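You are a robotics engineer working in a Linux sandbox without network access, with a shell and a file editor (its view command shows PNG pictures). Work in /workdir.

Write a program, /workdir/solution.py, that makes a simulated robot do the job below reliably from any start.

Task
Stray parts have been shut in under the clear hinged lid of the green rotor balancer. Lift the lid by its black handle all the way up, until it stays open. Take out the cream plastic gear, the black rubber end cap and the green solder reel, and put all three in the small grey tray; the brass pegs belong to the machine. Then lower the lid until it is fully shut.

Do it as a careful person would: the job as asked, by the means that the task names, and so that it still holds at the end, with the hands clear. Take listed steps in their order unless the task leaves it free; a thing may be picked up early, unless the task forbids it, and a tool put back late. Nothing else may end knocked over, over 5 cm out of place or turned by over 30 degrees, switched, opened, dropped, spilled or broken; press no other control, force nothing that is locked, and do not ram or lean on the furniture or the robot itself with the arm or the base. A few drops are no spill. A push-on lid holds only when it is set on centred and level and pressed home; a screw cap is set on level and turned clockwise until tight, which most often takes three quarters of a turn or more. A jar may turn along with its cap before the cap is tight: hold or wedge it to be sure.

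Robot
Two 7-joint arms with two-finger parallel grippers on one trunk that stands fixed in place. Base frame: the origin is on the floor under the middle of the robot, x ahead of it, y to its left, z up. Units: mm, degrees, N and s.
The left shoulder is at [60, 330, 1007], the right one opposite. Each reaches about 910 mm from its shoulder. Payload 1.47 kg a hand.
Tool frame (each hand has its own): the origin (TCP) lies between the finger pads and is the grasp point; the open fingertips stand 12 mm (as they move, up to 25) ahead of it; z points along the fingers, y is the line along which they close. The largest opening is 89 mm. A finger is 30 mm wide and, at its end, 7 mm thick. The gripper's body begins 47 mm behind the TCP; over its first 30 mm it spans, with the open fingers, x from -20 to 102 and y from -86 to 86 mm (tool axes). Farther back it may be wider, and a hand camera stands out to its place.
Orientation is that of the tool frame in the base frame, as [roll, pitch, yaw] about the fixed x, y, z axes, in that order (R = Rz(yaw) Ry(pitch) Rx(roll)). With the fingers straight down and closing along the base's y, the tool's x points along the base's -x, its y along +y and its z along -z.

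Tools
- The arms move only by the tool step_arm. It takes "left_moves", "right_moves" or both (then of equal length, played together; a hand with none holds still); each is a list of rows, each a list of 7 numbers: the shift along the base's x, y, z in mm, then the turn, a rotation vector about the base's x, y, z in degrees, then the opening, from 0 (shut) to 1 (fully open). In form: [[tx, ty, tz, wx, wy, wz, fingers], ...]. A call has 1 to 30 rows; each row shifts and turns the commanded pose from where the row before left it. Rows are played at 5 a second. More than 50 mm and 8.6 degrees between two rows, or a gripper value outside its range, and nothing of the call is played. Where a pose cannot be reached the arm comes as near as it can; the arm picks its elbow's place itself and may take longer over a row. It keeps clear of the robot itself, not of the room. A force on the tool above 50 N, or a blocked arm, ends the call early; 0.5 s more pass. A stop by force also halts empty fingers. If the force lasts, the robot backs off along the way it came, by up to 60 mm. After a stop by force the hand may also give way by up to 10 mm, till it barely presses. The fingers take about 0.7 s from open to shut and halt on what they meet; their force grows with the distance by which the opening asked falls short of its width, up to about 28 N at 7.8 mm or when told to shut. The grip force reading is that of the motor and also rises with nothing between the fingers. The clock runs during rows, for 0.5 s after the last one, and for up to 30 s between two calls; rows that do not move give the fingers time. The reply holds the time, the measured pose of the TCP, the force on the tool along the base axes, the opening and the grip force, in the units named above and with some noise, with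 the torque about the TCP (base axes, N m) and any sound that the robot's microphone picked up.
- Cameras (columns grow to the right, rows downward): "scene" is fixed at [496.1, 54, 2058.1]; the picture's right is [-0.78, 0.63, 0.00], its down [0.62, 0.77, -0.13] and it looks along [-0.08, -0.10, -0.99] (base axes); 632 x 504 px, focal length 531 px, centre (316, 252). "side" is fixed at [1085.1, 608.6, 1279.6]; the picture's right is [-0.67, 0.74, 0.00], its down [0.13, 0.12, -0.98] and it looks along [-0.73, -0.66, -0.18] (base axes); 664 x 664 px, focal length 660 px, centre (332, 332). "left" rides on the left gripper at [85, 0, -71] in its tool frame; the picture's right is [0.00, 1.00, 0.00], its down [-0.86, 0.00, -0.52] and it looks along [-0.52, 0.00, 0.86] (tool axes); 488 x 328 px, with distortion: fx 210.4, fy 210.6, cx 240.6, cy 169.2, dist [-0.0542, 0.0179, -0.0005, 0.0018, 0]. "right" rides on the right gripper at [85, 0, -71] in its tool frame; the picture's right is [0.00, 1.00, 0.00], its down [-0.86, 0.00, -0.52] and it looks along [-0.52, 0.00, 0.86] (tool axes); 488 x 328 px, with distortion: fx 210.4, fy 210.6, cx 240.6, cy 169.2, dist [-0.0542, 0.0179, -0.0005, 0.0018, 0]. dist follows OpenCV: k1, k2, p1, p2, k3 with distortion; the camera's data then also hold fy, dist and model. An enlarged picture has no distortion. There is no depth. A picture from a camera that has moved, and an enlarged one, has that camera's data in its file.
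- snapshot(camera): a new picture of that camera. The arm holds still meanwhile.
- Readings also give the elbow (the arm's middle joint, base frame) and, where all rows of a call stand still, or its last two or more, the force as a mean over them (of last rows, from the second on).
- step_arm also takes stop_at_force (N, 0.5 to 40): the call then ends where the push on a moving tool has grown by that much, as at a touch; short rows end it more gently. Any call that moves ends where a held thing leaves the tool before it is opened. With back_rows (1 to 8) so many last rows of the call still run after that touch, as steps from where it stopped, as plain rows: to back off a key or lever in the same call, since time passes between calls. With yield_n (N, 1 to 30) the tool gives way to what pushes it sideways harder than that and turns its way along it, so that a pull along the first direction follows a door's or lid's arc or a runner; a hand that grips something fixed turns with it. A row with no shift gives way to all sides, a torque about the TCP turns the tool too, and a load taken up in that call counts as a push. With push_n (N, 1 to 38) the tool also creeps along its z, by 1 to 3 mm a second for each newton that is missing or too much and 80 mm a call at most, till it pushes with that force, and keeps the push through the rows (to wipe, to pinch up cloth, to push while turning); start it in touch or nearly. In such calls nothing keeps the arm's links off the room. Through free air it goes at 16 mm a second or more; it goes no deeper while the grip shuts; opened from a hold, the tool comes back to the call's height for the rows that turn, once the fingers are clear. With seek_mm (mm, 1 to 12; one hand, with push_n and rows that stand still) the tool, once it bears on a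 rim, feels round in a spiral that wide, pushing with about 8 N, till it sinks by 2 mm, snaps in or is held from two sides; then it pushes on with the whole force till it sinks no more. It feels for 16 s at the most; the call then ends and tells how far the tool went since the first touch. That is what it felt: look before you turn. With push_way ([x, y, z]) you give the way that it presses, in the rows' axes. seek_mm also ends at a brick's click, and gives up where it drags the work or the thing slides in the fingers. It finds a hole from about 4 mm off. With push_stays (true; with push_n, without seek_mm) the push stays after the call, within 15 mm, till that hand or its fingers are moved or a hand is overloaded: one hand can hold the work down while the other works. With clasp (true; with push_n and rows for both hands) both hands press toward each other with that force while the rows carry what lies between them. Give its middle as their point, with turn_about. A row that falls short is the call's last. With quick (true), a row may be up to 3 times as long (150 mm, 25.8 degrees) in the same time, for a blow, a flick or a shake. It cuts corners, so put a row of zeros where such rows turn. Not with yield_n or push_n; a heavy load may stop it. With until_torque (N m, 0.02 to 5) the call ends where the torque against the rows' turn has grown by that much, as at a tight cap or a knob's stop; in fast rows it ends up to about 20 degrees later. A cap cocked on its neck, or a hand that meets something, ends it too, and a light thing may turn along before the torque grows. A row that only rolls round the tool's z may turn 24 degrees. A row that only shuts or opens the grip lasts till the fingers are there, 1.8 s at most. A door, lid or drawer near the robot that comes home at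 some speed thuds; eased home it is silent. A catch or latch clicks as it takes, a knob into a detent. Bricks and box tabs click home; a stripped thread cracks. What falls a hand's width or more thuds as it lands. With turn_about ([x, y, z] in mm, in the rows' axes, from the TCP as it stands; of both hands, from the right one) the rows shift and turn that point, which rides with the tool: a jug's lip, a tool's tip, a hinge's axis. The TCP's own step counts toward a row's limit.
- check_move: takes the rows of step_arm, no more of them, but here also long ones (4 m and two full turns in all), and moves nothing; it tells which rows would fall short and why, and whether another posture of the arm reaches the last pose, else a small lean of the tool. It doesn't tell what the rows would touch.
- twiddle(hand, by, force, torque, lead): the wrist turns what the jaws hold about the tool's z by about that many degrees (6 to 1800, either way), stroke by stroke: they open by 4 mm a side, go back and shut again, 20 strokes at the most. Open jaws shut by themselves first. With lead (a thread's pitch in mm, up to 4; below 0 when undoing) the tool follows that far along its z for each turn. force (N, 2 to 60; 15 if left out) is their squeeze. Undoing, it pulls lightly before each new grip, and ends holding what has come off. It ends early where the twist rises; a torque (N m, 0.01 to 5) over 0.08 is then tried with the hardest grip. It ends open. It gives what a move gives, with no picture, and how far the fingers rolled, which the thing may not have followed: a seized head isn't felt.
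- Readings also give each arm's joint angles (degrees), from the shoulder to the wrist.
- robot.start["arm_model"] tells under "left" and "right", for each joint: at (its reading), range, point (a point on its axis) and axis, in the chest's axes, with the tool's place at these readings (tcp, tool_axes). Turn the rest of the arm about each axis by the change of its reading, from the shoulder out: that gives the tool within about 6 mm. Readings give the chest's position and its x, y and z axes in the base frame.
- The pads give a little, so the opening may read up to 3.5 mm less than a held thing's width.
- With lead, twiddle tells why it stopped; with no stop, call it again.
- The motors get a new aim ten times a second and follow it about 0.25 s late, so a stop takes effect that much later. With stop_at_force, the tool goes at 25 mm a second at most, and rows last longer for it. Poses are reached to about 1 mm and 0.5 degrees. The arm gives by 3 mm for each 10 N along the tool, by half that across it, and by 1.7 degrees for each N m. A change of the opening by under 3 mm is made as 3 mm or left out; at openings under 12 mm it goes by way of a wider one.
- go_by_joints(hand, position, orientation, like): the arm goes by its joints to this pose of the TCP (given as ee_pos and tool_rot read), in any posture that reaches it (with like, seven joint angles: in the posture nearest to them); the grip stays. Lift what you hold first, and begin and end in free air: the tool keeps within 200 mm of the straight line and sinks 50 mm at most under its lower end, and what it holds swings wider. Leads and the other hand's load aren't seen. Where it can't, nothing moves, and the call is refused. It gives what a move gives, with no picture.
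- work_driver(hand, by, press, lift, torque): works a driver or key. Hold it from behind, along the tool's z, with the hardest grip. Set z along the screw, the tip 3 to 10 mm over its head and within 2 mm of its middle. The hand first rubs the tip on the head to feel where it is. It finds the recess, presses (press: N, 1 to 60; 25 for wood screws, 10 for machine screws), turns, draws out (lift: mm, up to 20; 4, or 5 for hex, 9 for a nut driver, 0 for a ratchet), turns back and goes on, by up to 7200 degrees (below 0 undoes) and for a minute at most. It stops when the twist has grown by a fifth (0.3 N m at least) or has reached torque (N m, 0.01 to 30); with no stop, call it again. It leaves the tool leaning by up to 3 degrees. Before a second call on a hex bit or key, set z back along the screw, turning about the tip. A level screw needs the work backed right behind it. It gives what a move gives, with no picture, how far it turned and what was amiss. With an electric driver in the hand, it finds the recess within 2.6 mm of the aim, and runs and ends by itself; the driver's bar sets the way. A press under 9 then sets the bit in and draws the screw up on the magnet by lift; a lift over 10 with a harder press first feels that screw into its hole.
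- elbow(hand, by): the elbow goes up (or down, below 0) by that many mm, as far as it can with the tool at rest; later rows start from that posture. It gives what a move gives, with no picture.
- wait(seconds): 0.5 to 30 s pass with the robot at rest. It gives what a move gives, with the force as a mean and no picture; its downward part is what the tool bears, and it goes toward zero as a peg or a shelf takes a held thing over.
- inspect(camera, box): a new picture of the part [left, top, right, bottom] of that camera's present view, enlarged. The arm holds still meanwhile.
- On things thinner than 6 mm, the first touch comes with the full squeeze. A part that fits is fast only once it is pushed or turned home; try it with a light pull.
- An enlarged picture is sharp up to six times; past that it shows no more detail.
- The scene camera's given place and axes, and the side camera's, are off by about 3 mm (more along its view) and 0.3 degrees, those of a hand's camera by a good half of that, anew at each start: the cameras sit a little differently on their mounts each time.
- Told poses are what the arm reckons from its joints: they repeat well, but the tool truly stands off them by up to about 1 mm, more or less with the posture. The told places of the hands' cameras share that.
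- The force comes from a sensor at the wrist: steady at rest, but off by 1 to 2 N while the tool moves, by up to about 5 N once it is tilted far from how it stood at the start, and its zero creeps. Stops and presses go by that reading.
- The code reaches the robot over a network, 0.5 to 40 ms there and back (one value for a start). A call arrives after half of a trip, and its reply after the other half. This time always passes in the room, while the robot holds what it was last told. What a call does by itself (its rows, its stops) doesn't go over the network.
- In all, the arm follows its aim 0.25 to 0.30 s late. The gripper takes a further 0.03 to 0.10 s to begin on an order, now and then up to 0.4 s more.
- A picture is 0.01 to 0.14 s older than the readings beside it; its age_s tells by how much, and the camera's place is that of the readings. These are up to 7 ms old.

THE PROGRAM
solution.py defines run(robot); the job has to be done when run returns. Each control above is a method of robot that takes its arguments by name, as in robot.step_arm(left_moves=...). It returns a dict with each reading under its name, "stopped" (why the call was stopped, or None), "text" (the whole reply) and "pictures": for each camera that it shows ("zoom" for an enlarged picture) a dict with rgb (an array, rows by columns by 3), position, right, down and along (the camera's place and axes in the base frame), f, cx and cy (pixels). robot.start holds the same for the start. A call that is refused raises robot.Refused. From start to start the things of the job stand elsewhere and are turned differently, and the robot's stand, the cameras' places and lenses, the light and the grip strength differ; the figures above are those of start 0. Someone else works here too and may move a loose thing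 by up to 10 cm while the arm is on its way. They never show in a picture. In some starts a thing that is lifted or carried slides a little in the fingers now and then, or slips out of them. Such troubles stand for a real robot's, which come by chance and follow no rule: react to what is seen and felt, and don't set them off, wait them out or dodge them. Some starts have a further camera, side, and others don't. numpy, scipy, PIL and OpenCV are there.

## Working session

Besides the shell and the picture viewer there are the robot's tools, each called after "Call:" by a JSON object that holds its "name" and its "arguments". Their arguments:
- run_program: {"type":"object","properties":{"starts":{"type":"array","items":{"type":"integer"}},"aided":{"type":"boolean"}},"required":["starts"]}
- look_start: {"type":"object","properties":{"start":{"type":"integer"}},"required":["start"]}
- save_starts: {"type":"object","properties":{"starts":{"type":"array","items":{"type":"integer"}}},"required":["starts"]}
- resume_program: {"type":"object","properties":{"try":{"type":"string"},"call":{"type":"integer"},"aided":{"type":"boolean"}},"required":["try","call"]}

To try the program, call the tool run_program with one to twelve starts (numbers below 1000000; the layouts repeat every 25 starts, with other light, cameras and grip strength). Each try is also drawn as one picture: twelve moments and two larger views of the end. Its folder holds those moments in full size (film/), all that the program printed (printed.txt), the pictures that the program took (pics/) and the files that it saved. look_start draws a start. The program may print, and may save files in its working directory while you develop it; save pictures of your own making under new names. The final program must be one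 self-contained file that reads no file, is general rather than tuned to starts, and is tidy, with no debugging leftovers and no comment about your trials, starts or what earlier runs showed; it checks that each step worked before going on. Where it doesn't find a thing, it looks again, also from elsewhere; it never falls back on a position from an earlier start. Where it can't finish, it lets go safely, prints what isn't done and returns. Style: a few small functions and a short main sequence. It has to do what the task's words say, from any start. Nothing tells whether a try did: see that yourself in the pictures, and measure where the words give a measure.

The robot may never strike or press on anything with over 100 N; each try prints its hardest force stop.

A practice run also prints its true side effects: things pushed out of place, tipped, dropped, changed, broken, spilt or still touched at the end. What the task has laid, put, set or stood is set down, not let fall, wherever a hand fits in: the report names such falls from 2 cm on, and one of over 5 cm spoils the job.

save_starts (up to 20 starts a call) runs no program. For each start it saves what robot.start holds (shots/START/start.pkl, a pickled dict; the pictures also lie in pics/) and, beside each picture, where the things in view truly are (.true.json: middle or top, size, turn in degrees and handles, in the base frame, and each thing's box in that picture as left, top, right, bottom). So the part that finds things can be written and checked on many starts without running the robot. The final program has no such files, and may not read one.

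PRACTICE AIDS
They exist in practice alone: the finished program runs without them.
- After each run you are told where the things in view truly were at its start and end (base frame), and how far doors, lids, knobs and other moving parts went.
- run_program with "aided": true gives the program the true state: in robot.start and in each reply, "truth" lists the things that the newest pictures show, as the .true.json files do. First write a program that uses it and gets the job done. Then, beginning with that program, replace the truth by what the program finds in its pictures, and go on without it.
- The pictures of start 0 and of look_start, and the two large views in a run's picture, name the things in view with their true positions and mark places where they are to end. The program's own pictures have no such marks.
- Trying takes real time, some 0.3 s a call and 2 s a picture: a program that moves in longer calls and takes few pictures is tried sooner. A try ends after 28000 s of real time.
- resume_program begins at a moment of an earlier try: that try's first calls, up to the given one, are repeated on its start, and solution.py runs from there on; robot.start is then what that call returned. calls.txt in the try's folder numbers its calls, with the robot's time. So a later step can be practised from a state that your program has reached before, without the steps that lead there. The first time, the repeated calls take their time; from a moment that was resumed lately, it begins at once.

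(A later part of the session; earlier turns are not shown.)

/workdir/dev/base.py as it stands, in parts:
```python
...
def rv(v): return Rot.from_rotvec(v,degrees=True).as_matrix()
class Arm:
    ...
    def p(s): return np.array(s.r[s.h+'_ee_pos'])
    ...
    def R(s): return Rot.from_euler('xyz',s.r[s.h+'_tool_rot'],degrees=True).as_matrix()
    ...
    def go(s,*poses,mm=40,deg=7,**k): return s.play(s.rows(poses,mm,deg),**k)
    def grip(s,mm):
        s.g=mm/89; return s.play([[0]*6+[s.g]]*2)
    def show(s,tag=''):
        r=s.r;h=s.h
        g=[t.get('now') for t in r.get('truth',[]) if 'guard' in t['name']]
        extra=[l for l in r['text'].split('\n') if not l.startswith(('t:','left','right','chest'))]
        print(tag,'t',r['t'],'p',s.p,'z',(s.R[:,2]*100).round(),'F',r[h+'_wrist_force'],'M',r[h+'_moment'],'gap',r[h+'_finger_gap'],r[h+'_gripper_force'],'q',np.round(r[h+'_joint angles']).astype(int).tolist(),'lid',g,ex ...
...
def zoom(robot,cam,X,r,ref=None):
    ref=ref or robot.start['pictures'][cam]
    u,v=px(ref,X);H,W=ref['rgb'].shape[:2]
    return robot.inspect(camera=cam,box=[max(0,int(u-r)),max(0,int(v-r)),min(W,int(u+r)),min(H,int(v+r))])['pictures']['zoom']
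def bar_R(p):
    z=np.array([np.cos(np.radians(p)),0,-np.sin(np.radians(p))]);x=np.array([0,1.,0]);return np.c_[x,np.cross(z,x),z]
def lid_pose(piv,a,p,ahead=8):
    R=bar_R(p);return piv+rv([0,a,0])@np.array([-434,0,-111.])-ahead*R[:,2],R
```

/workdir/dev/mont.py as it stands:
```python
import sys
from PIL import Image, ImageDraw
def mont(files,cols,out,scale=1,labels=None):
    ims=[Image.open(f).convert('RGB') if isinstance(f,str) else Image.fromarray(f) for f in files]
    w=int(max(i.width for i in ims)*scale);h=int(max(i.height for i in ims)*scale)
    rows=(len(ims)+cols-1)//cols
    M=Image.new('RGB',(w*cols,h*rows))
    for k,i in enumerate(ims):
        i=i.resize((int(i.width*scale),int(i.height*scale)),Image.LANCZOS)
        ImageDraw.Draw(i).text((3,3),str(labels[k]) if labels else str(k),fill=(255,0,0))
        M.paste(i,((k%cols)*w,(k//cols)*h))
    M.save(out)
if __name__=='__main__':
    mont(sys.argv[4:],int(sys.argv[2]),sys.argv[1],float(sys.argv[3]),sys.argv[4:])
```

```bash
cd /workdir; cat runs/003_start10/printed.txt | head -8; cat > dev/zs.py <<'E'
import pickle,sys; sys.path.insert(0,'/workdir/dev')
from mont import mont
z=pickle.load(open(sys.argv[1],'rb'))
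mont([p['rgb'] for p in z],int(sys.argv[2]),'/workdir/dev/m1.png',float(sys.argv[3]))
E
python3 dev/zs.py runs/003_start10/zooms.pkl 2 0.9; tail -3 runs/003_start10/calls.txt
```

```text
hi t 3.6 p [ 436.8 -180.2 1072.6] z [ 82.  -0. -57.] F [-1.1, 0.0, -0.8] M [-0.01, -0.19, 0.01] gap 34.7 0.0 q [9, -47, 16, 160, -32, 17, -38] lid [-0.0] []
pre t 5.0 p [ 435.8 -179.9  945. ] z [ 82.  -0. -57.] F [-1.1, 0.0, -0.4] M [-0.01, -0.16, 0.01] gap 35.3 0.0 q [-28, -45, 51, 171, -37, -15, -19] lid [-0.0] []
at t 6.5 p [ 485.7 -179.8  909.3] z [ 82.   0. -58.] F [-1.3, -0.1, -0.4] M [0.01, -0.17, 0.02] gap 34.7 0.1 q [-59, -45, 78, 164, -29, -30, -21] lid [-0.0] []
shut t 7.9 p [ 485.8 -180.1  909.4] z [ 82.   1. -58.] F [-1.4, -0.8, 0.1] M [-0.04, -0.22, 0.06] gap 11.5 20.8 q [-59, -44, 78, 164, -30, -30, -21] lid [-0.0] []
5 t 9.9 p [ 477.9 -180.1  942.8] z [ 83.  -0. -56.] F [5.2, 0.6, -10.8] M [-0.01, -0.14, -0.11] gap 11.5 20.7 q [-46, -43, 64, 164, -34, -22, -21] lid [4.4] []
10 t 11.9 p [ 471.3 -180.1  990. ] z [ 84.  -0. -55.] F [3.1, 1.5, -12.3] M [-0.03, -0.03, -0.2] gap 11.5 20.7 q [-27, -40, 45, 163, -40, -11, -23] lid [10.4] []
15 t 13.9 p [ 469.8 -180.3 1024. ] z [ 85.   0. -53.] F [-4.3, 1.3, -12.6] M [0.0, -0.03, -0.18] gap 11.5 21.0 q [-16, -40, 33, 162, -41, -3, -26] lid [14.8] []
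20 t 15.9 p [ 471.4 -180.4 1064.3] z [ 86.   0. -52.] F [-12.2, -0.6, -11.7] M [0.01, 0.03, -0.13] gap 11.5 21.2 q [-6, -41, 24, 159, -40, 4, -30] lid [19.9] []
42 42.7 s step_arm
43 43.8 s wait
44 43.8 s inspect
```

View /workdir/dev/m1.png

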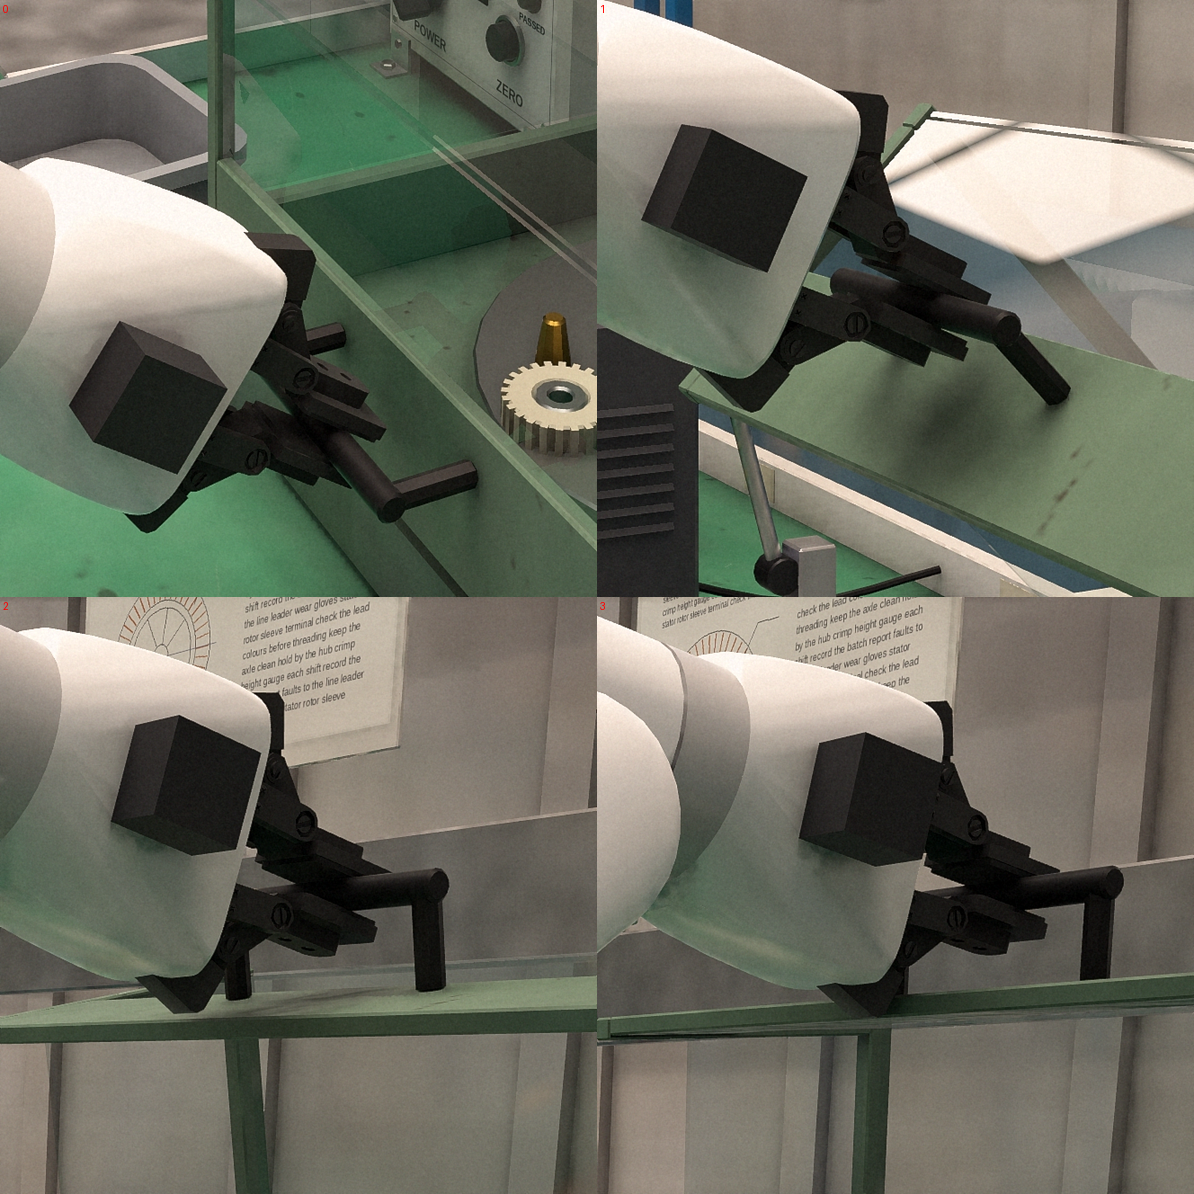

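View /workdir/runs/003_start10/film.png

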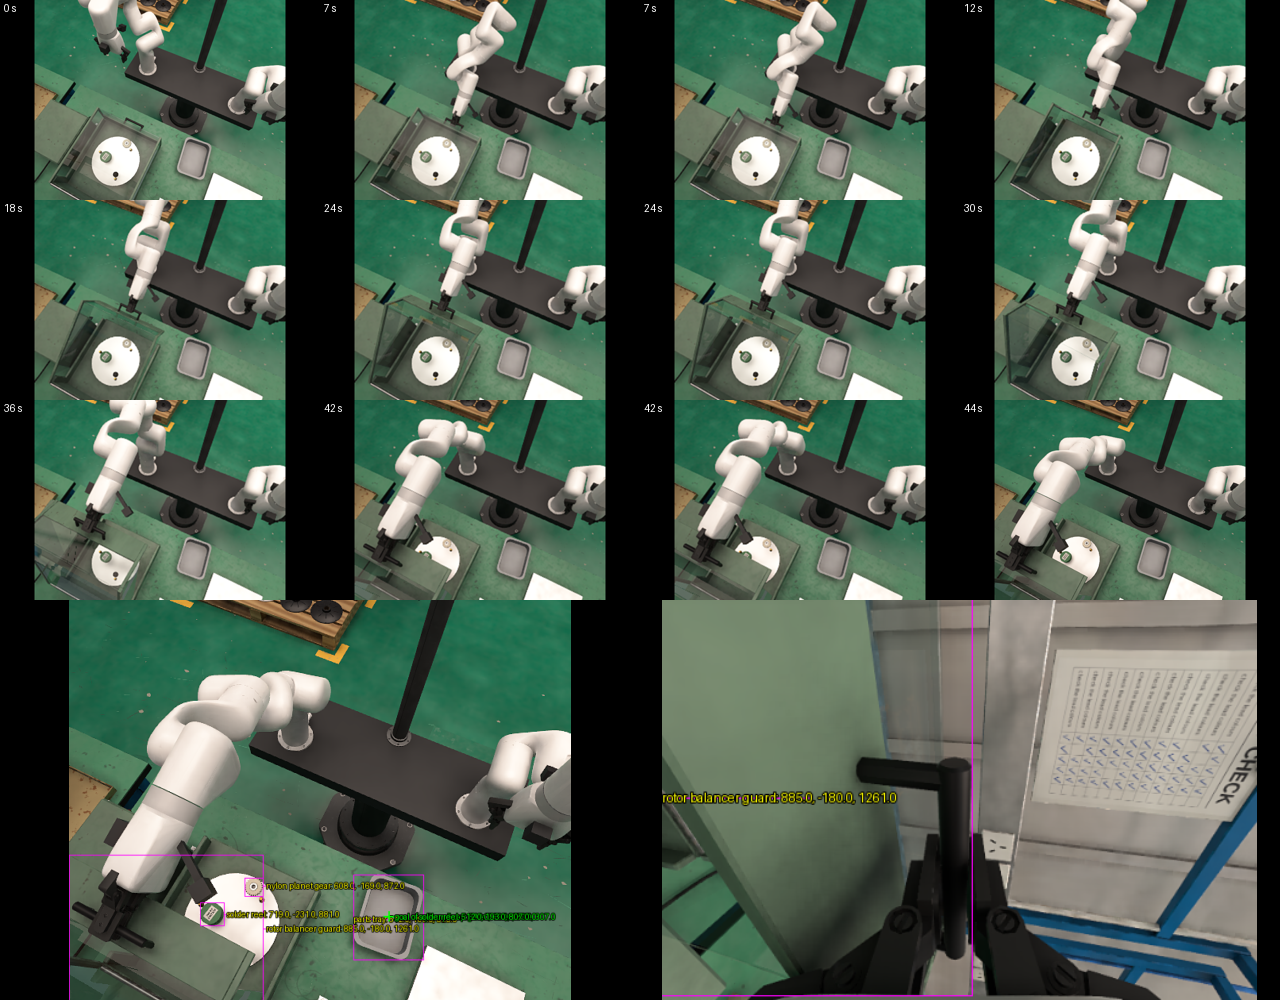

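```bash
cd /workdir; cat dev/base.py - > solution.py <<'E'
def run(robot):
    piv=np.array([926,-180,1016.])
    A=Arm(robot,'right');A.g=0
    A.r=robot.wait(seconds=.5);A.show('start')
    pit=lambda a:np.interp(a,[0,50,95],[35,25,10])
    cur=88
    for a in (88,80,70,60,50,40,30,15,5):
        if a!=cur:
            A.go(*[lid_pose(piv,b,pit(b)) for b in np.linspace(cur,a,5)[1:]])
        cur=a
        A.r=robot.wait(seconds=.5);A.show(f'{a} held')
        A.grip(26);A.r=robot.wait(seconds=2);A.show(f'{a} loose')
        A.grip(0)
E
```

```text
(no output)
```

Call:
{"name": "resume_program", "arguments": {"try": "003_start10", "call": 44, "aided": true}}

```text
start 10: the program ran to its end; ended at 112 s after 45 calls; force stops 0; side effects: balancer guard is still touched; picture: runs/004_start10/film.png
truly, at the start (base frame, mm): rotor balancer guard middle [680.0, -180.0, 983.0], turned to -0.0 degrees (shut 0.0, open 95.0); nylon planet gear middle [608.0, -169.0, 872.0], turned -170.0 degrees; parts tray middle [512.0, 193.0, 825.0], turned -174.0 degrees; axle end cap middle [772.0, -142.0, 878.0], turned -56.0 degrees; solder reel middle [719.0, -231.0, 881.0], turned -8.0 degrees; rotor balancer power switch middle [578.0, -429.0, 870.0], turned to -0.0 degrees (shut 0.0, open 90.0)
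truly, at the end (base frame, mm): rotor balancer guard middle [678.0, -180.0, 1006.0], turned to 5.4 degrees (shut 0.0, open 95.0); nylon planet gear middle [608.0, -169.0, 872.0], turned -170.0 degrees; parts tray middle [512.0, 193.0, 825.0], turned -174.0 degrees; axle end cap middle [772.0, -142.0, 878.0], turned -56.0 degrees; solder reel middle [719.0, -231.0, 881.0], turned -8.0 degrees; rotor balancer spindle middle [710.0, -180.0, 860.0], turned to -0.0 degrees (shut 0.0, open 360.0); rotor bench rules drawer middle [573.0, -261.0, 686.0], slid to 0.0 (shut 0.0, open 332.0); rotor balancer stop button middle [583.0, -576.0, 870.0], slid to -0.0 (shut 0.0, open 4.0)
truly, parts that move: rotor balancer guard turns from 0 (shut) to 95 (open) degrees: -0 at the start, -0 to 88.2 on the way, 5.4 at the end; rotor balancer power switch turns from 0 (shut) to 90 (open) degrees: -0 at the start, -0 to -0 on the way, -0 at the end; rotor balancer spindle turns from 0 (shut) to 360 (open) degrees: -0 at the start, -0 to -0 on the way, -0 at the end; rotor balancer start button slides from 0 (shut) to 4 (open) mm: -0 at the start, -0 to -0 on the way, -0 at the end; rotor bench rules drawer slides from 0 (shut) to 332 (open) mm: 0 at the start, 0 to 0 on the way, 0 at the end; rotor balancer stop button slides from 0 (shut) to 4 (open) mm: -0 at the start, -0 to -0 on the way, -0 at the end; gauss meter zero button slides from 0 (shut) to 4 (open) mm: -0 at the start, -0 to -0 on the way, -0 at the end
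 11, 66, -34, 31, -57] lid [80.4] []
80 loose t 57.6 p [ 734.8 -180.3 1427.4] z [ 97.  -0. -25.] F [-1.1, 0.0, -0.8] M [-0.01, -0.16, 0.01] gap 26.4 0.0 q [6, 12, 11, 66, -34, 31, -57] lid [80.4] []
70 held t 61.2 p [ 665.4 -180.4 1390.5] z [ 95.   0. -32.] F [1.2, -2.9, 3.5] M [-0.1, -0.19, 0.13] gap 11.5 21.4 q [5, -4, 10, 89, -32, 28, -55] lid [70.3] []
70 loose t 65.3 p [ 665.4 -180.4 1390.5] z [ 95.   0. -32.] F [-1.2, -0.1, -0.6] M [0.0, -0.17, 0.02] gap 26.4 0.0 q [5, -4, 10, 89, -32, 28, -55] lid [70.3] []
60 held t 69.1 p [ 603.6 -180.3 1341.6] z [ 93.   0. -36.] F [-1.6, -2.9, 5.6] M [-0.1, -0.28, -0.08] gap 11.5 21.2 q [6, -17, 10, 108, -33, 26, -51] lid [60.3] []
60 loose t 73.2 p [ 603.5 -180.3 1341.6] z [ 93.  -0. -36.] F [-0.9, 0.1, -0.6] M [-0.02, -0.15, -0.01] gap 25.7 0.1 q [6, -17, 10, 108, -33, 26, -51] lid [60.3] []
50 held t 76.7 p [ 553.5 -180.1 1282.9] z [ 91.  -1. -42.] F [-6.6, -5.7, 7.4] M [-0.21, -0.28, -0.06] gap 11.5 20.8 q [7, -27, 10, 122, -33, 25, -48] lid [50.3] []
50 loose t 80.8 p [ 554.4 -179.8 1282.9] z [ 91.  -1. -42.] F [-0.9, 0.1, -0.6] M [-0.02, -0.14, 0.0] gap 26.4 0.1 q [7, -27, 11, 122, -33, 25, -48] lid [50.2] []
40 held t 84.6 p [ 514.  -179.9 1212.9] z [ 89.   0. -46.] F [-8.9, -5.3, 6.2] M [-0.17, -0.25, -0.06] gap 11.5 21.6 q [7, -35, 12, 137, -34, 21, -44] lid [39.9] []
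40 loose t 88.7 p [ 514.8 -179.2 1212.8] z [ 89.   0. -46.] F [-0.9, 0.4, -0.5] M [-0.03, -0.13, -0.04] gap 26.4 0.1 q [7, -35, 12, 137, -34, 20, -44] lid [39.9] []
30 held t 92.2 p [ 487.9 -179.  1137.8] z [ 87.  -0. -49.] F [-6.2, -4.5, 3.1] M [-0.13, -0.28, -0.02] gap 11.2 21.1 q [4, -39, 15, 149, -38, 14, -37] lid [29.7] []
30 loose t 96.3 p [ 487.8 -179.1 1137.7] z [ 87.  -0. -49.] F [-0.9, 0.4, -1.0] M [-0.03, -0.21, -0.04] gap 26.0 0.0 q [4, -39, 15, 149, -38, 14, -37] lid [29.7] []
15 held t 100.1 p [ 473.2 -179.4 1021.9] z [ 84.   0. -54.] F [-0.6, -2.7, 1.2] M [-0.07, -0.29, -0.03] gap 11.5 20.9 q [-17, -39, 33, 160, -46, -4, -22] lid [14.7] []
15 loose t 103.8 p [ 473.2 -178.6 1020.7] z [ 84.   0. -54.] F [-0.8, 0.1, -0.7] M [-0.01, -0.17, 0.0] gap 26.4 0.0 q [-17, -39, 34, 161, -46, -4, -22] lid [14.7] []
5 held t 107.3 p [ 478.5 -178.8  950.5] z [ 83.   1. -55.] F [1.5, 2.7, 1.9] M [0.03, -0.33, 0.0] gap 11.2 20.9 q [-46, -44, 63, 164, -38, -23, -17] lid [5.5] []
5 loose t 111.0 p [ 477.4 -179.8  948. ] z [ 83.   0. -56.] F [-0.6, 0.5, -0.8] M [-0.05, -0.16, -0.06] gap 26.0 0.0 q [-46, -43, 63, 164, -39, -23, -18] lid [5.5] []
```

```bash
cd /workdir; cat runs/004*/printed.txt | sed 's/ q \[[^]]*\]//'
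```

```text
start t 44.8 p [ 793.  -180.1 1447.7] z [ 98.   0. -21.] F [-5.0, -3.9, -8.7] M [0.03, -0.04, -0.05] gap 11.2 20.7 lid [88.1] []
88 held t 45.9 p [ 793.1 -180.1 1447.7] z [ 98.   0. -21.] F [-4.6, -4.1, -8.8] M [0.05, -0.06, -0.03] gap 11.2 21.0 lid [88.2] []
88 loose t 50.0 p [ 793.1 -180.1 1447.7] z [ 98.   0. -21.] F [-0.9, 0.0, -0.8] M [-0.01, -0.16, 0.02] gap 26.0 0.0 lid [88.2] []
80 held t 53.5 p [ 734.8 -180.2 1427.5] z [ 97.  -0. -25.] F [2.8, -2.0, 2.1] M [-0.05, -0.23, 0.03] gap 11.5 21.4 lid [80.4] []
80 loose t 57.6 p [ 734.8 -180.3 1427.4] z [ 97.  -0. -25.] F [-1.1, 0.0, -0.8] M [-0.01, -0.16, 0.01] gap 26.4 0.0 lid [80.4] []
70 held t 61.2 p [ 665.4 -180.4 1390.5] z [ 95.   0. -32.] F [1.2, -2.9, 3.5] M [-0.1, -0.19, 0.13] gap 11.5 21.4 lid [70.3] []
70 loose t 65.3 p [ 665.4 -180.4 1390.5] z [ 95.   0. -32.] F [-1.2, -0.1, -0.6] M [0.0, -0.17, 0.02] gap 26.4 0.0 lid [70.3] []
60 held t 69.1 p [ 603.6 -180.3 1341.6] z [ 93.   0. -36.] F [-1.6, -2.9, 5.6] M [-0.1, -0.28, -0.08] gap 11.5 21.2 lid [60.3] []
60 loose t 73.2 p [ 603.5 -180.3 1341.6] z [ 93.  -0. -36.] F [-0.9, 0.1, -0.6] M [-0.02, -0.15, -0.01] gap 25.7 0.1 lid [60.3] []
50 held t 76.7 p [ 553.5 -180.1 1282.9] z [ 91.  -1. -42.] F [-6.6, -5.7, 7.4] M [-0.21, -0.28, -0.06] gap 11.5 20.8 lid [50.3] []
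50 loose t 80.8 p [ 554.4 -179.8 1282.9] z [ 91.  -1. -42.] F [-0.9, 0.1, -0.6] M [-0.02, -0.14, 0.0] gap 26.4 0.1 lid [50.2] []
40 held t 84.6 p [ 514.  -179.9 1212.9] z [ 89.   0. -46.] F [-8.9, -5.3, 6.2] M [-0.17, -0.25, -0.06] gap 11.5 21.6 lid [39.9] []
40 loose t 88.7 p [ 514.8 -179.2 1212.8] z [ 89.   0. -46.] F [-0.9, 0.4, -0.5] M [-0.03, -0.13, -0.04] gap 26.4 0.1 lid [39.9] []
30 held t 92.2 p [ 487.9 -179.  1137.8] z [ 87.  -0. -49.] F [-6.2, -4.5, 3.1] M [-0.13, -0.28, -0.02] gap 11.2 21.1 lid [29.7] []
30 loose t 96.3 p [ 487.8 -179.1 1137.7] z [ 87.  -0. -49.] F [-0.9, 0.4, -1.0] M [-0.03, -0.21, -0.04] gap 26.0 0.0 lid [29.7] []
15 held t 100.1 p [ 473.2 -179.4 1021.9] z [ 84.   0. -54.] F [-0.6, -2.7, 1.2] M [-0.07, -0.29, -0.03] gap 11.5 20.9 lid [14.7] []
15 loose t 103.8 p [ 473.2 -178.6 1020.7] z [ 84.   0. -54.] F [-0.8, 0.1, -0.7] M [-0.01, -0.17, 0.0] gap 26.4 0.0 lid [14.7] []
5 held t 107.3 p [ 478.5 -178.8  950.5] z [ 83.   1. -55.] F [1.5, 2.7, 1.9] M [0.03, -0.33, 0.0] gap 11.2 20.9 lid [5.5] []
5 loose t 111.0 p [ 477.4 -179.8  948. ] z [ 83.   0. -56.] F [-0.6, 0.5, -0.8] M [-0.05, -0.16, -0.06] gap 26.0 0.0 lid [5.5] []
```

```bash
cd /workdir; cat >> dev/base.py <<'E'
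def down_R(head,t):
    return rv([0,0,head])@rv([0,-t,0])@np.diag([1.,-1,-1])
E
cat dev/base.py - > solution.py <<'E'
def run(robot):
    piv=np.array([926,-180,1016.])
    A=Arm(robot,'right');A.g=0
    A.grip(30)
    A.go((A.p-A.R[:,2]*70,A.R));A.show('back')
    A.g=1
    A.go(([560,-180,1250],bar_R(35)));A.show('mid')
    Z=[]
    side=robot.snapshot(camera='side')['pictures']['side'];Z.append(side)
    Z.append(robot.snapshot(camera='scene')['pictures']['scene'])
    A.go(([600,-180,1060],down_R(15,25)));A.show('look')
    Z.append(robot.snapshot(camera='right')['pictures']['right'])
    A.go(([640,-180,1060],down_R(15,35)));A.show('look')
    Z.append(robot.snapshot(camera='right')['pictures']['right'])
    A.go(([560,-180,1060],down_R(15,50)));A.show('look')
    Z.append(robot.snapshot(camera='right')['pictures']['right'])
    Z.append(zoom(robot,'side',[730,-180,900],170))
    # profile views
    s=robot.start.get('pictures',{}).get('side',side)
    P=np.array([560,-200,1150.]);v=P-side['position'];v/=np.linalg.norm(v)
    z=np.array([.6,0,-.8]);z-=v*(z@v);z/=np.linalg.norm(z)
    G=[]
    A.go((P,np.c_[v,np.cross(z,v),z]));A.show('prof')
    for g in (89,60,35,12):
        A.grip(g);A.r=robot.wait(seconds=.5);G.append((zoom(robot,'side',A.p-A.R[:,2]*50,85,side),A.p,A.R,g))
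    y=-v;A.go((P,np.c_[np.cross(y,z),y,z]));A.show('prof2')
    G.append((zoom(robot,'side',A.p-A.R[:,2]*90,140,side),A.p,A.R,g))
    pickle.dump(Z,open('zooms.pkl','wb'));pickle.dump(G,open('grip.pkl','wb'))
E
```

```text
(no output)
```

Call:
{"name": "resume_program", "arguments": {"try": "003_start10", "call": 44, "aided": true}}

```text
start 10: the program crashed; ended at 54 s after 11 calls; force stops 0; side effects: none; picture: runs/005_start10/film.png
truly, at the start (base frame, mm): rotor balancer guard middle [680.0, -180.0, 983.0], turned to -0.0 degrees (shut 0.0, open 95.0); nylon planet gear middle [608.0, -169.0, 872.0], turned -170.0 degrees; parts tray middle [512.0, 193.0, 825.0], turned -174.0 degrees; axle end cap middle [772.0, -142.0, 878.0], turned -56.0 degrees; solder reel middle [719.0, -231.0, 881.0], turned -8.0 degrees; rotor balancer power switch middle [578.0, -429.0, 870.0], turned to -0.0 degrees (shut 0.0, open 90.0)
truly, at the end (base frame, mm): rotor balancer guard middle [885.0, -180.0, 1261.0], turned to 88.1 degrees (shut 0.0, open 95.0); nylon planet gear middle [608.0, -169.0, 872.0], turned -170.0 degrees; parts tray middle [512.0, 193.0, 825.0], turned -174.0 degrees; axle end cap middle [772.0, -142.0, 878.0], turned -56.0 degrees; solder reel middle [719.0, -231.0, 881.0], turned -8.0 degrees; rotor balancer spindle middle [710.0, -180.0, 860.0], turned to -0.0 degrees (shut 0.0, open 360.0); rotor balancer power switch middle [578.0, -429.0, 870.0], turned to -0.0 degrees (shut 0.0, open 90.0); rotor balancer start button middle [583.0, -505.0, 870.0], slid to -0.0 (shut 0.0, open 4.0); rotor bench rules drawer middle [573.0, -261.0, 686.0], slid to 0.0 (shut 0.0, open 332.0); gauss meter zero button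 middle [783.0, 151.0, 870.0], slid to -0.0 (shut 0.0, open 4.0)
truly, parts that move: rotor balancer guard turns from 0 (shut) to 95 (open) degrees: -0 at the start, -0 to 88.1 on the way, 88.1 at the end; rotor balancer power switch turns from 0 (shut) to 90 (open) degrees: -0 at the start, -0 to -0 on the way, -0 at the end; rotor balancer spindle turns from 0 (shut) to 360 (open) degrees: -0 at the start, -0 to -0 on the way, -0 at the end; rotor bench rules drawer slides from 0 (shut) to 332 (open) mm: 0 at the start, 0 to 0 on the way, 0 at the end; gauss meter zero button slides from 0 (shut) to 4 (open) mm: -0 at the start, -0 to -0 on the way, -0 at the end; rotor balancer start button slides from 0 (shut) to 4 (open) mm: -0 at the start, -0 to -0 on the way, -0 at the end
back t 46.5 p [ 726.8 -178.2 1457.6] z [ 98.   1. -21.] F [0.1, -0.1, -2.2] M [-0.01, -0.26, 0.03] gap 30.1 0.1 q [5, 13, 13, 62, -35, 32, -58] lid [88.1] []
mid t 48.6 p [ 558.4 -179.6 1253.9] z [ 82.   0. -57.] F [-0.9, -0.1, -0.5] M [0.0, -0.16, 0.01] gap 88.7 0.1 q [8, -24, 11, 118, -21, 34, -58] lid [88.1] []
look t 51.6 p [ 600.7 -180.3 1059.9] z [ 41.  11. -91.] F [-0.5, 0.0, -0.1] M [0.0, -0.08, 0.0] gap 88.7 0.1 q [-1, -2, 16, 113, 1, 44, 0] lid [88.1] []
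look t 52.6 p [ 639.6 -179.9 1060.3] z [ 55.  15. -82.] F [-0.7, 0.2, -0.4] M [-0.02, -0.12, -0.03] gap 88.7 0.0 q [-1, 0, 15, 116, 1, 29, -1] lid [88.1] []
look t 53.9 p [ 559.8 -180.2 1059.6] z [ 74.  20. -64.] F [-1.2, 0.0, -0.8] M [0.01, -0.21, -0.03] gap 88.7 0.1 q [5, -18, 13, 144, 11, 4, -6] lid [88.1] []
Traceback (most recent call last):
  File "solution.py", line 61, in run
    Z.append(zoom(robot,'side',[730,-180,900],170))
             ~~~~^^^^^^^^^^^^^^^^^^^^^^^^^^^^^^^^^
  File "solution.py", line 36, in zoom
    ref=ref or robot.start['pictures'][cam]
               ~~~~~~~~~~~~~~~~~~~~~~~^^^^^
KeyError: 'side'
```

```bash
cd /workdir; python3 dev/zs.py runs/005*/zooms.pkl 3 1; cat > dev/prof.py <<'E'
import pickle,sys,glob,cv2,numpy as np; sys.path.insert(0,'/workdir/dev')
from mont import mont
G=pickle.load(open(glob.glob('runs/005*/grip.pkl')[0],'rb'));out=[]
for k,(p,P,R,g) in enumerate(G):
    s=4 if k<4 else 2.2; n=720
    a,b=np.meshgrid((np.arange(n)-n/2)/s,(np.arange(n)-n*.8)/s)
    X=P+a[...,None]*R[:,1 if k<4 else 0]+b[...,None]*R[:,2]-p['position']
    z=X@p['along'];im=cv2.remap(p['rgb'],(p['cx']+p['f']*(X@p['right'])/z-.5).astype('f4'),(p['cy']+p['f']*(X@p['down'])/z-.5).astype('f4'),cv2.INTER_LINEAR)
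    im=(255*(im/255)**.6).astype('u1')
    for t in range(-260,161,20):
        u=int(n/2+t*s);v=int(n*.8+t*s)
        cv2.line(im,(u,0),(u,n),(255,0,0) if t==0 else (0,0,255),1);cv2.line(im,(0,v),(n,v),(255,0,0) if t==0 else (0,0,255),1)
        cv2.putText(im,str(t),(u,n-5),0,.4,(255,255,0));cv2.putText(im,str(t),(0,v),0,.4,(255,255,0))
    out.append(im)
mont(out,3,'dev/m2.png',.85)
E
python3 dev/prof.py
```

```text
Traceback (most recent call last):
  File "/workdir/dev/zs.py", line 3, in <module>
    z=pickle.load(open(sys.argv[1],'rb'))
                  ~~~~^^^^^^^^^^^^^^^^^^
FileNotFoundError: [Errno 2] No such file or directory: 'runs/005*/zooms.pkl'
Traceback (most recent call last):
  File "/workdir/dev/prof.py", line 3, in <module>
    G=pickle.load(open(glob.glob('runs/005*/grip.pkl')[0],'rb'));out=[]
                       ~~~~~~~~~~~~~~~~~~~~~~~~~~~~~~~^^^
IndexError: list index out of range
```

View /workdir/dev/m1.png

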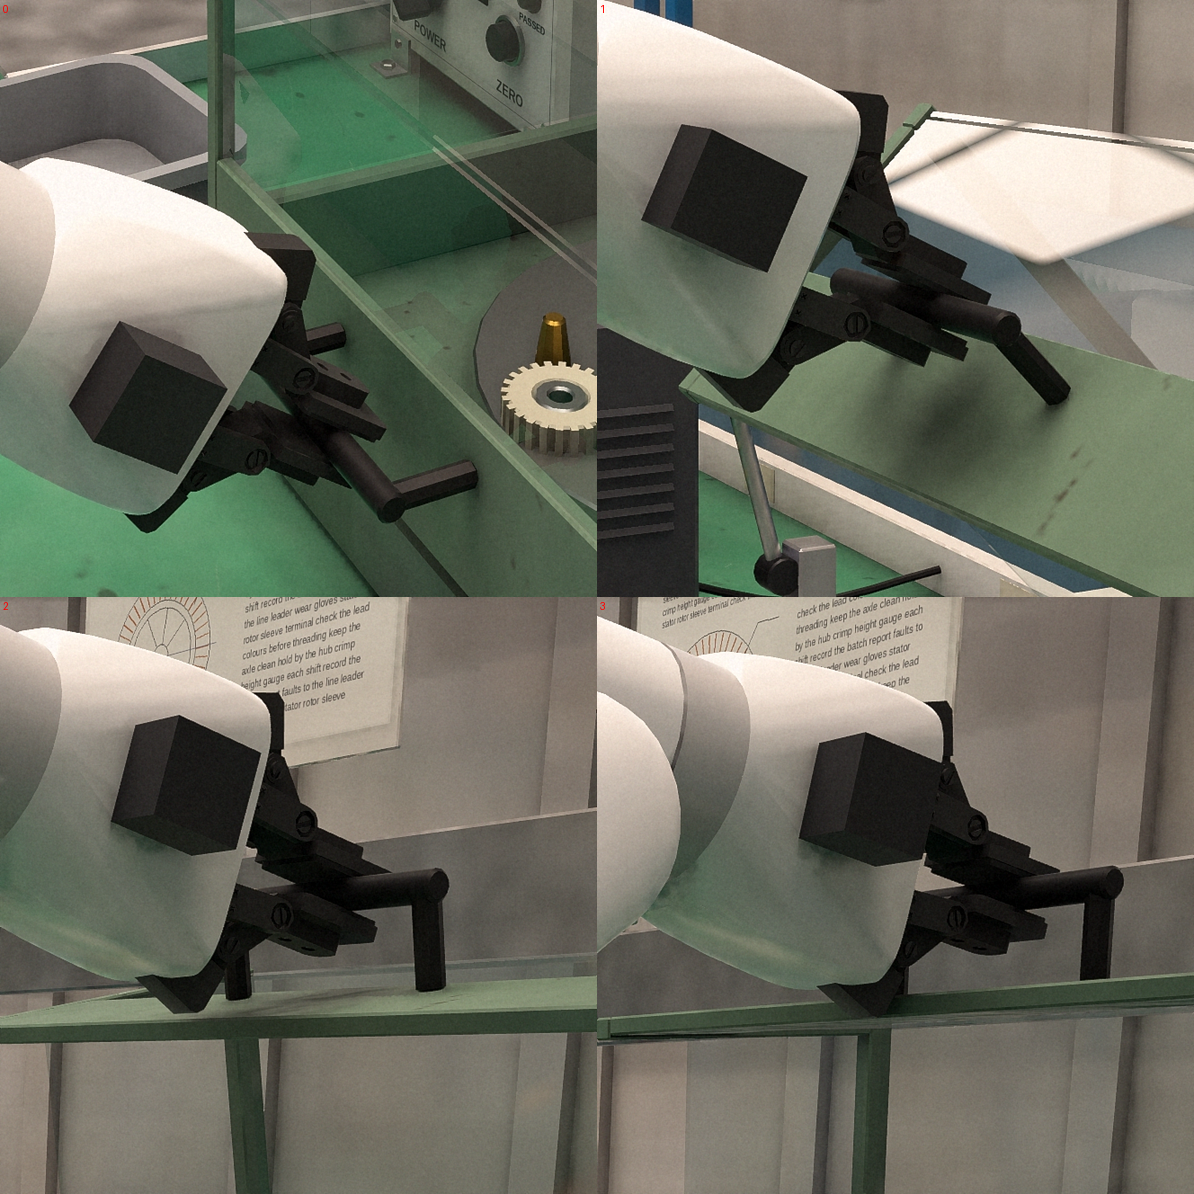

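View /workdir/dev/m2.png

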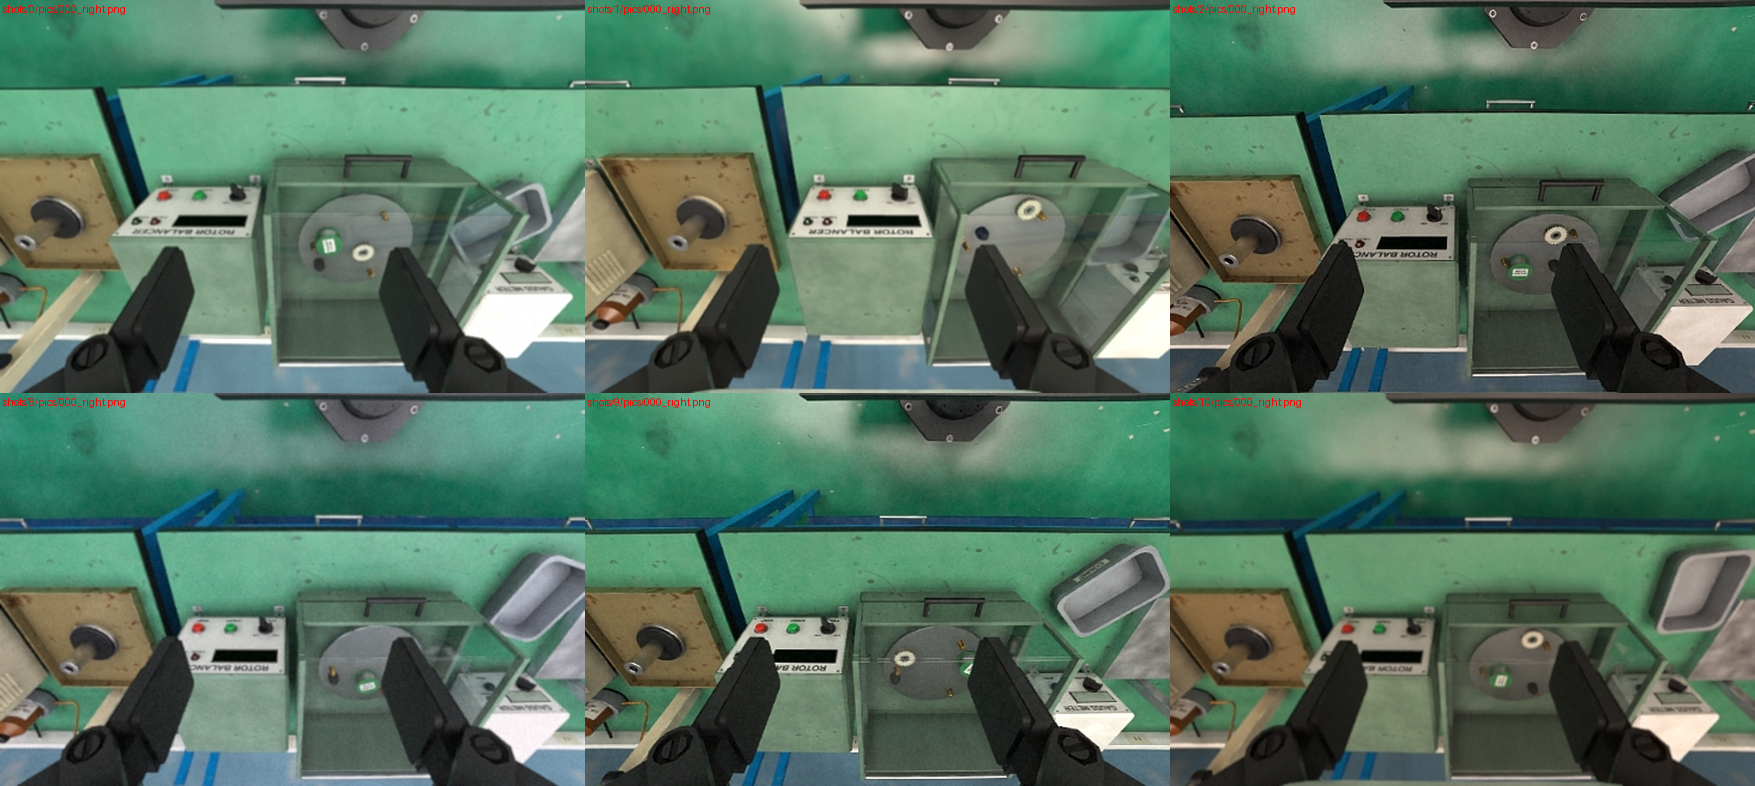

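```bash
cd /workdir; sed -i "s/zoom(robot,'side',\[730,-180,900\],170)/zoom(robot,'side',[730,-180,900],170,side)/; s/    s=robot.start.get.*//" solution.py; sed -i 's/005/006/' dev/prof.py
```

```text
(no output)
```

Call:
{"name": "resume_program", "arguments": {"try": "003_start10", "call": 44}}

```text
start 10: the program ran to its end; ended at 69 s after 27 calls; force stops 0; side effects: none; picture: runs/006_start10/film.png
truly, at the start (base frame, mm): rotor balancer guard middle [680.0, -180.0, 983.0], turned to -0.0 degrees (shut 0.0, open 95.0); nylon planet gear middle [608.0, -169.0, 872.0], turned -170.0 degrees; parts tray middle [512.0, 193.0, 825.0], turned -174.0 degrees; axle end cap middle [772.0, -142.0, 878.0], turned -56.0 degrees; solder reel middle [719.0, -231.0, 881.0], turned -8.0 degrees; rotor balancer power switch middle [578.0, -429.0, 870.0], turned to -0.0 degrees (shut 0.0, open 90.0)
truly, at the end (base frame, mm): rotor balancer guard middle [885.0, -180.0, 1261.0], turned to 88.1 degrees (shut 0.0, open 95.0); nylon planet gear middle [608.0, -169.0, 872.0], turned -170.0 degrees; parts tray middle [512.0, 193.0, 825.0], turned -174.0 degrees; axle end cap middle [772.0, -142.0, 878.0], turned -56.0 degrees; solder reel middle [719.0, -231.0, 881.0], turned -8.0 degrees; rotor balancer spindle middle [710.0, -180.0, 860.0], turned to -0.0 degrees (shut 0.0, open 360.0); rotor balancer power switch middle [578.0, -429.0, 870.0], turned to -0.0 degrees (shut 0.0, open 90.0); rotor balancer start button middle [583.0, -505.0, 870.0], slid to -0.0 (shut 0.0, open 4.0)
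truly, parts that move: rotor balancer guard turns from 0 (shut) to 95 (open) degrees: -0 at the start, -0 to 88.1 on the way, 88.1 at the end; rotor balancer power switch turns from 0 (shut) to 90 (open) degrees: -0 at the start, -0 to -0 on the way, -0 at the end; rotor balancer spindle turns from 0 (shut) to 360 (open) degrees: -0 at the start, -0 to -0 on the way, -0 at the end; rotor bench rules drawer slides from 0 (shut) to 332 (open) mm: 0 at the start, 0 to 0 on the way, 0 at the end; gauss meter zero button slides from 0 (shut) to 4 (open) mm: -0 at the start, -0 to -0 on the way, -0 at the end; rotor balancer start button slides from 0 (shut) to 4 (open) mm: -0 at the start, -0 to -0 on the way, -0 at the end
back t 46.5 p [ 727.5 -178.9 1457.7] z [ 98.   1. -21.] F [0.0, 0.0, -2.2] M [0.0, -0.25, 0.03] gap 30.1 0.1 q [6, 13, 11, 62, -35, 32, -58] lid [] []
mid t 48.5 p [ 557.  -178.9 1254.6] z [ 82.  -0. -57.] F [-1.1, -0.2, -0.5] M [0.02, -0.15, 0.02] gap 88.7 0.1 q [9, -24, 10, 118, -23, 34, -56] lid [] []
look t 51.5 p [ 600.8 -180.7 1060.3] z [ 41.  11. -90.] F [-0.6, 0.2, 0.1] M [-0.02, -0.09, -0.02] gap 88.7 0.1 q [1, -3, 14, 114, 1, 44, 0] lid [] []
look t 52.6 p [ 640.  -180.3 1059.5] z [ 55.  15. -82.] F [-0.8, 0.3, -0.6] M [-0.04, -0.16, -0.04] gap 88.7 0.0 q [1, 0, 14, 116, 0, 29, -1] lid [] []
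look t 53.9 p [ 560.  -179.5 1060.3] z [ 74.  20. -64.] F [-1.1, 0.5, -1.0] M [-0.02, -0.22, -0.07] gap 88.7 0.1 q [5, -18, 13, 144, 9, 3, -5] lid [] []
prof t 56.9 p [ 560.2 -200.4 1149.9] z [ 37. -52. -77.] F [0.2, -0.5, 0.0] M [0.06, 0.02, 0.04] gap 88.7 0.1 q [-1, 1, 33, 95, -40, 83, -25] lid [] []
prof2 t 69.0 p [ 560.2 -200.3 1150.3] z [ 37. -52. -77.] F [-0.1, -0.3, 0.5] M [0.06, 0.01, 0.03] gap 11.5 0.1 q [1, 2, 31, 94, -41, 84, 64] lid [] []
```

```bash
cd /workdir; python3 dev/zs.py runs/006*/zooms.pkl 3 1; python3 dev/prof.py
```

```text
(no output)
```

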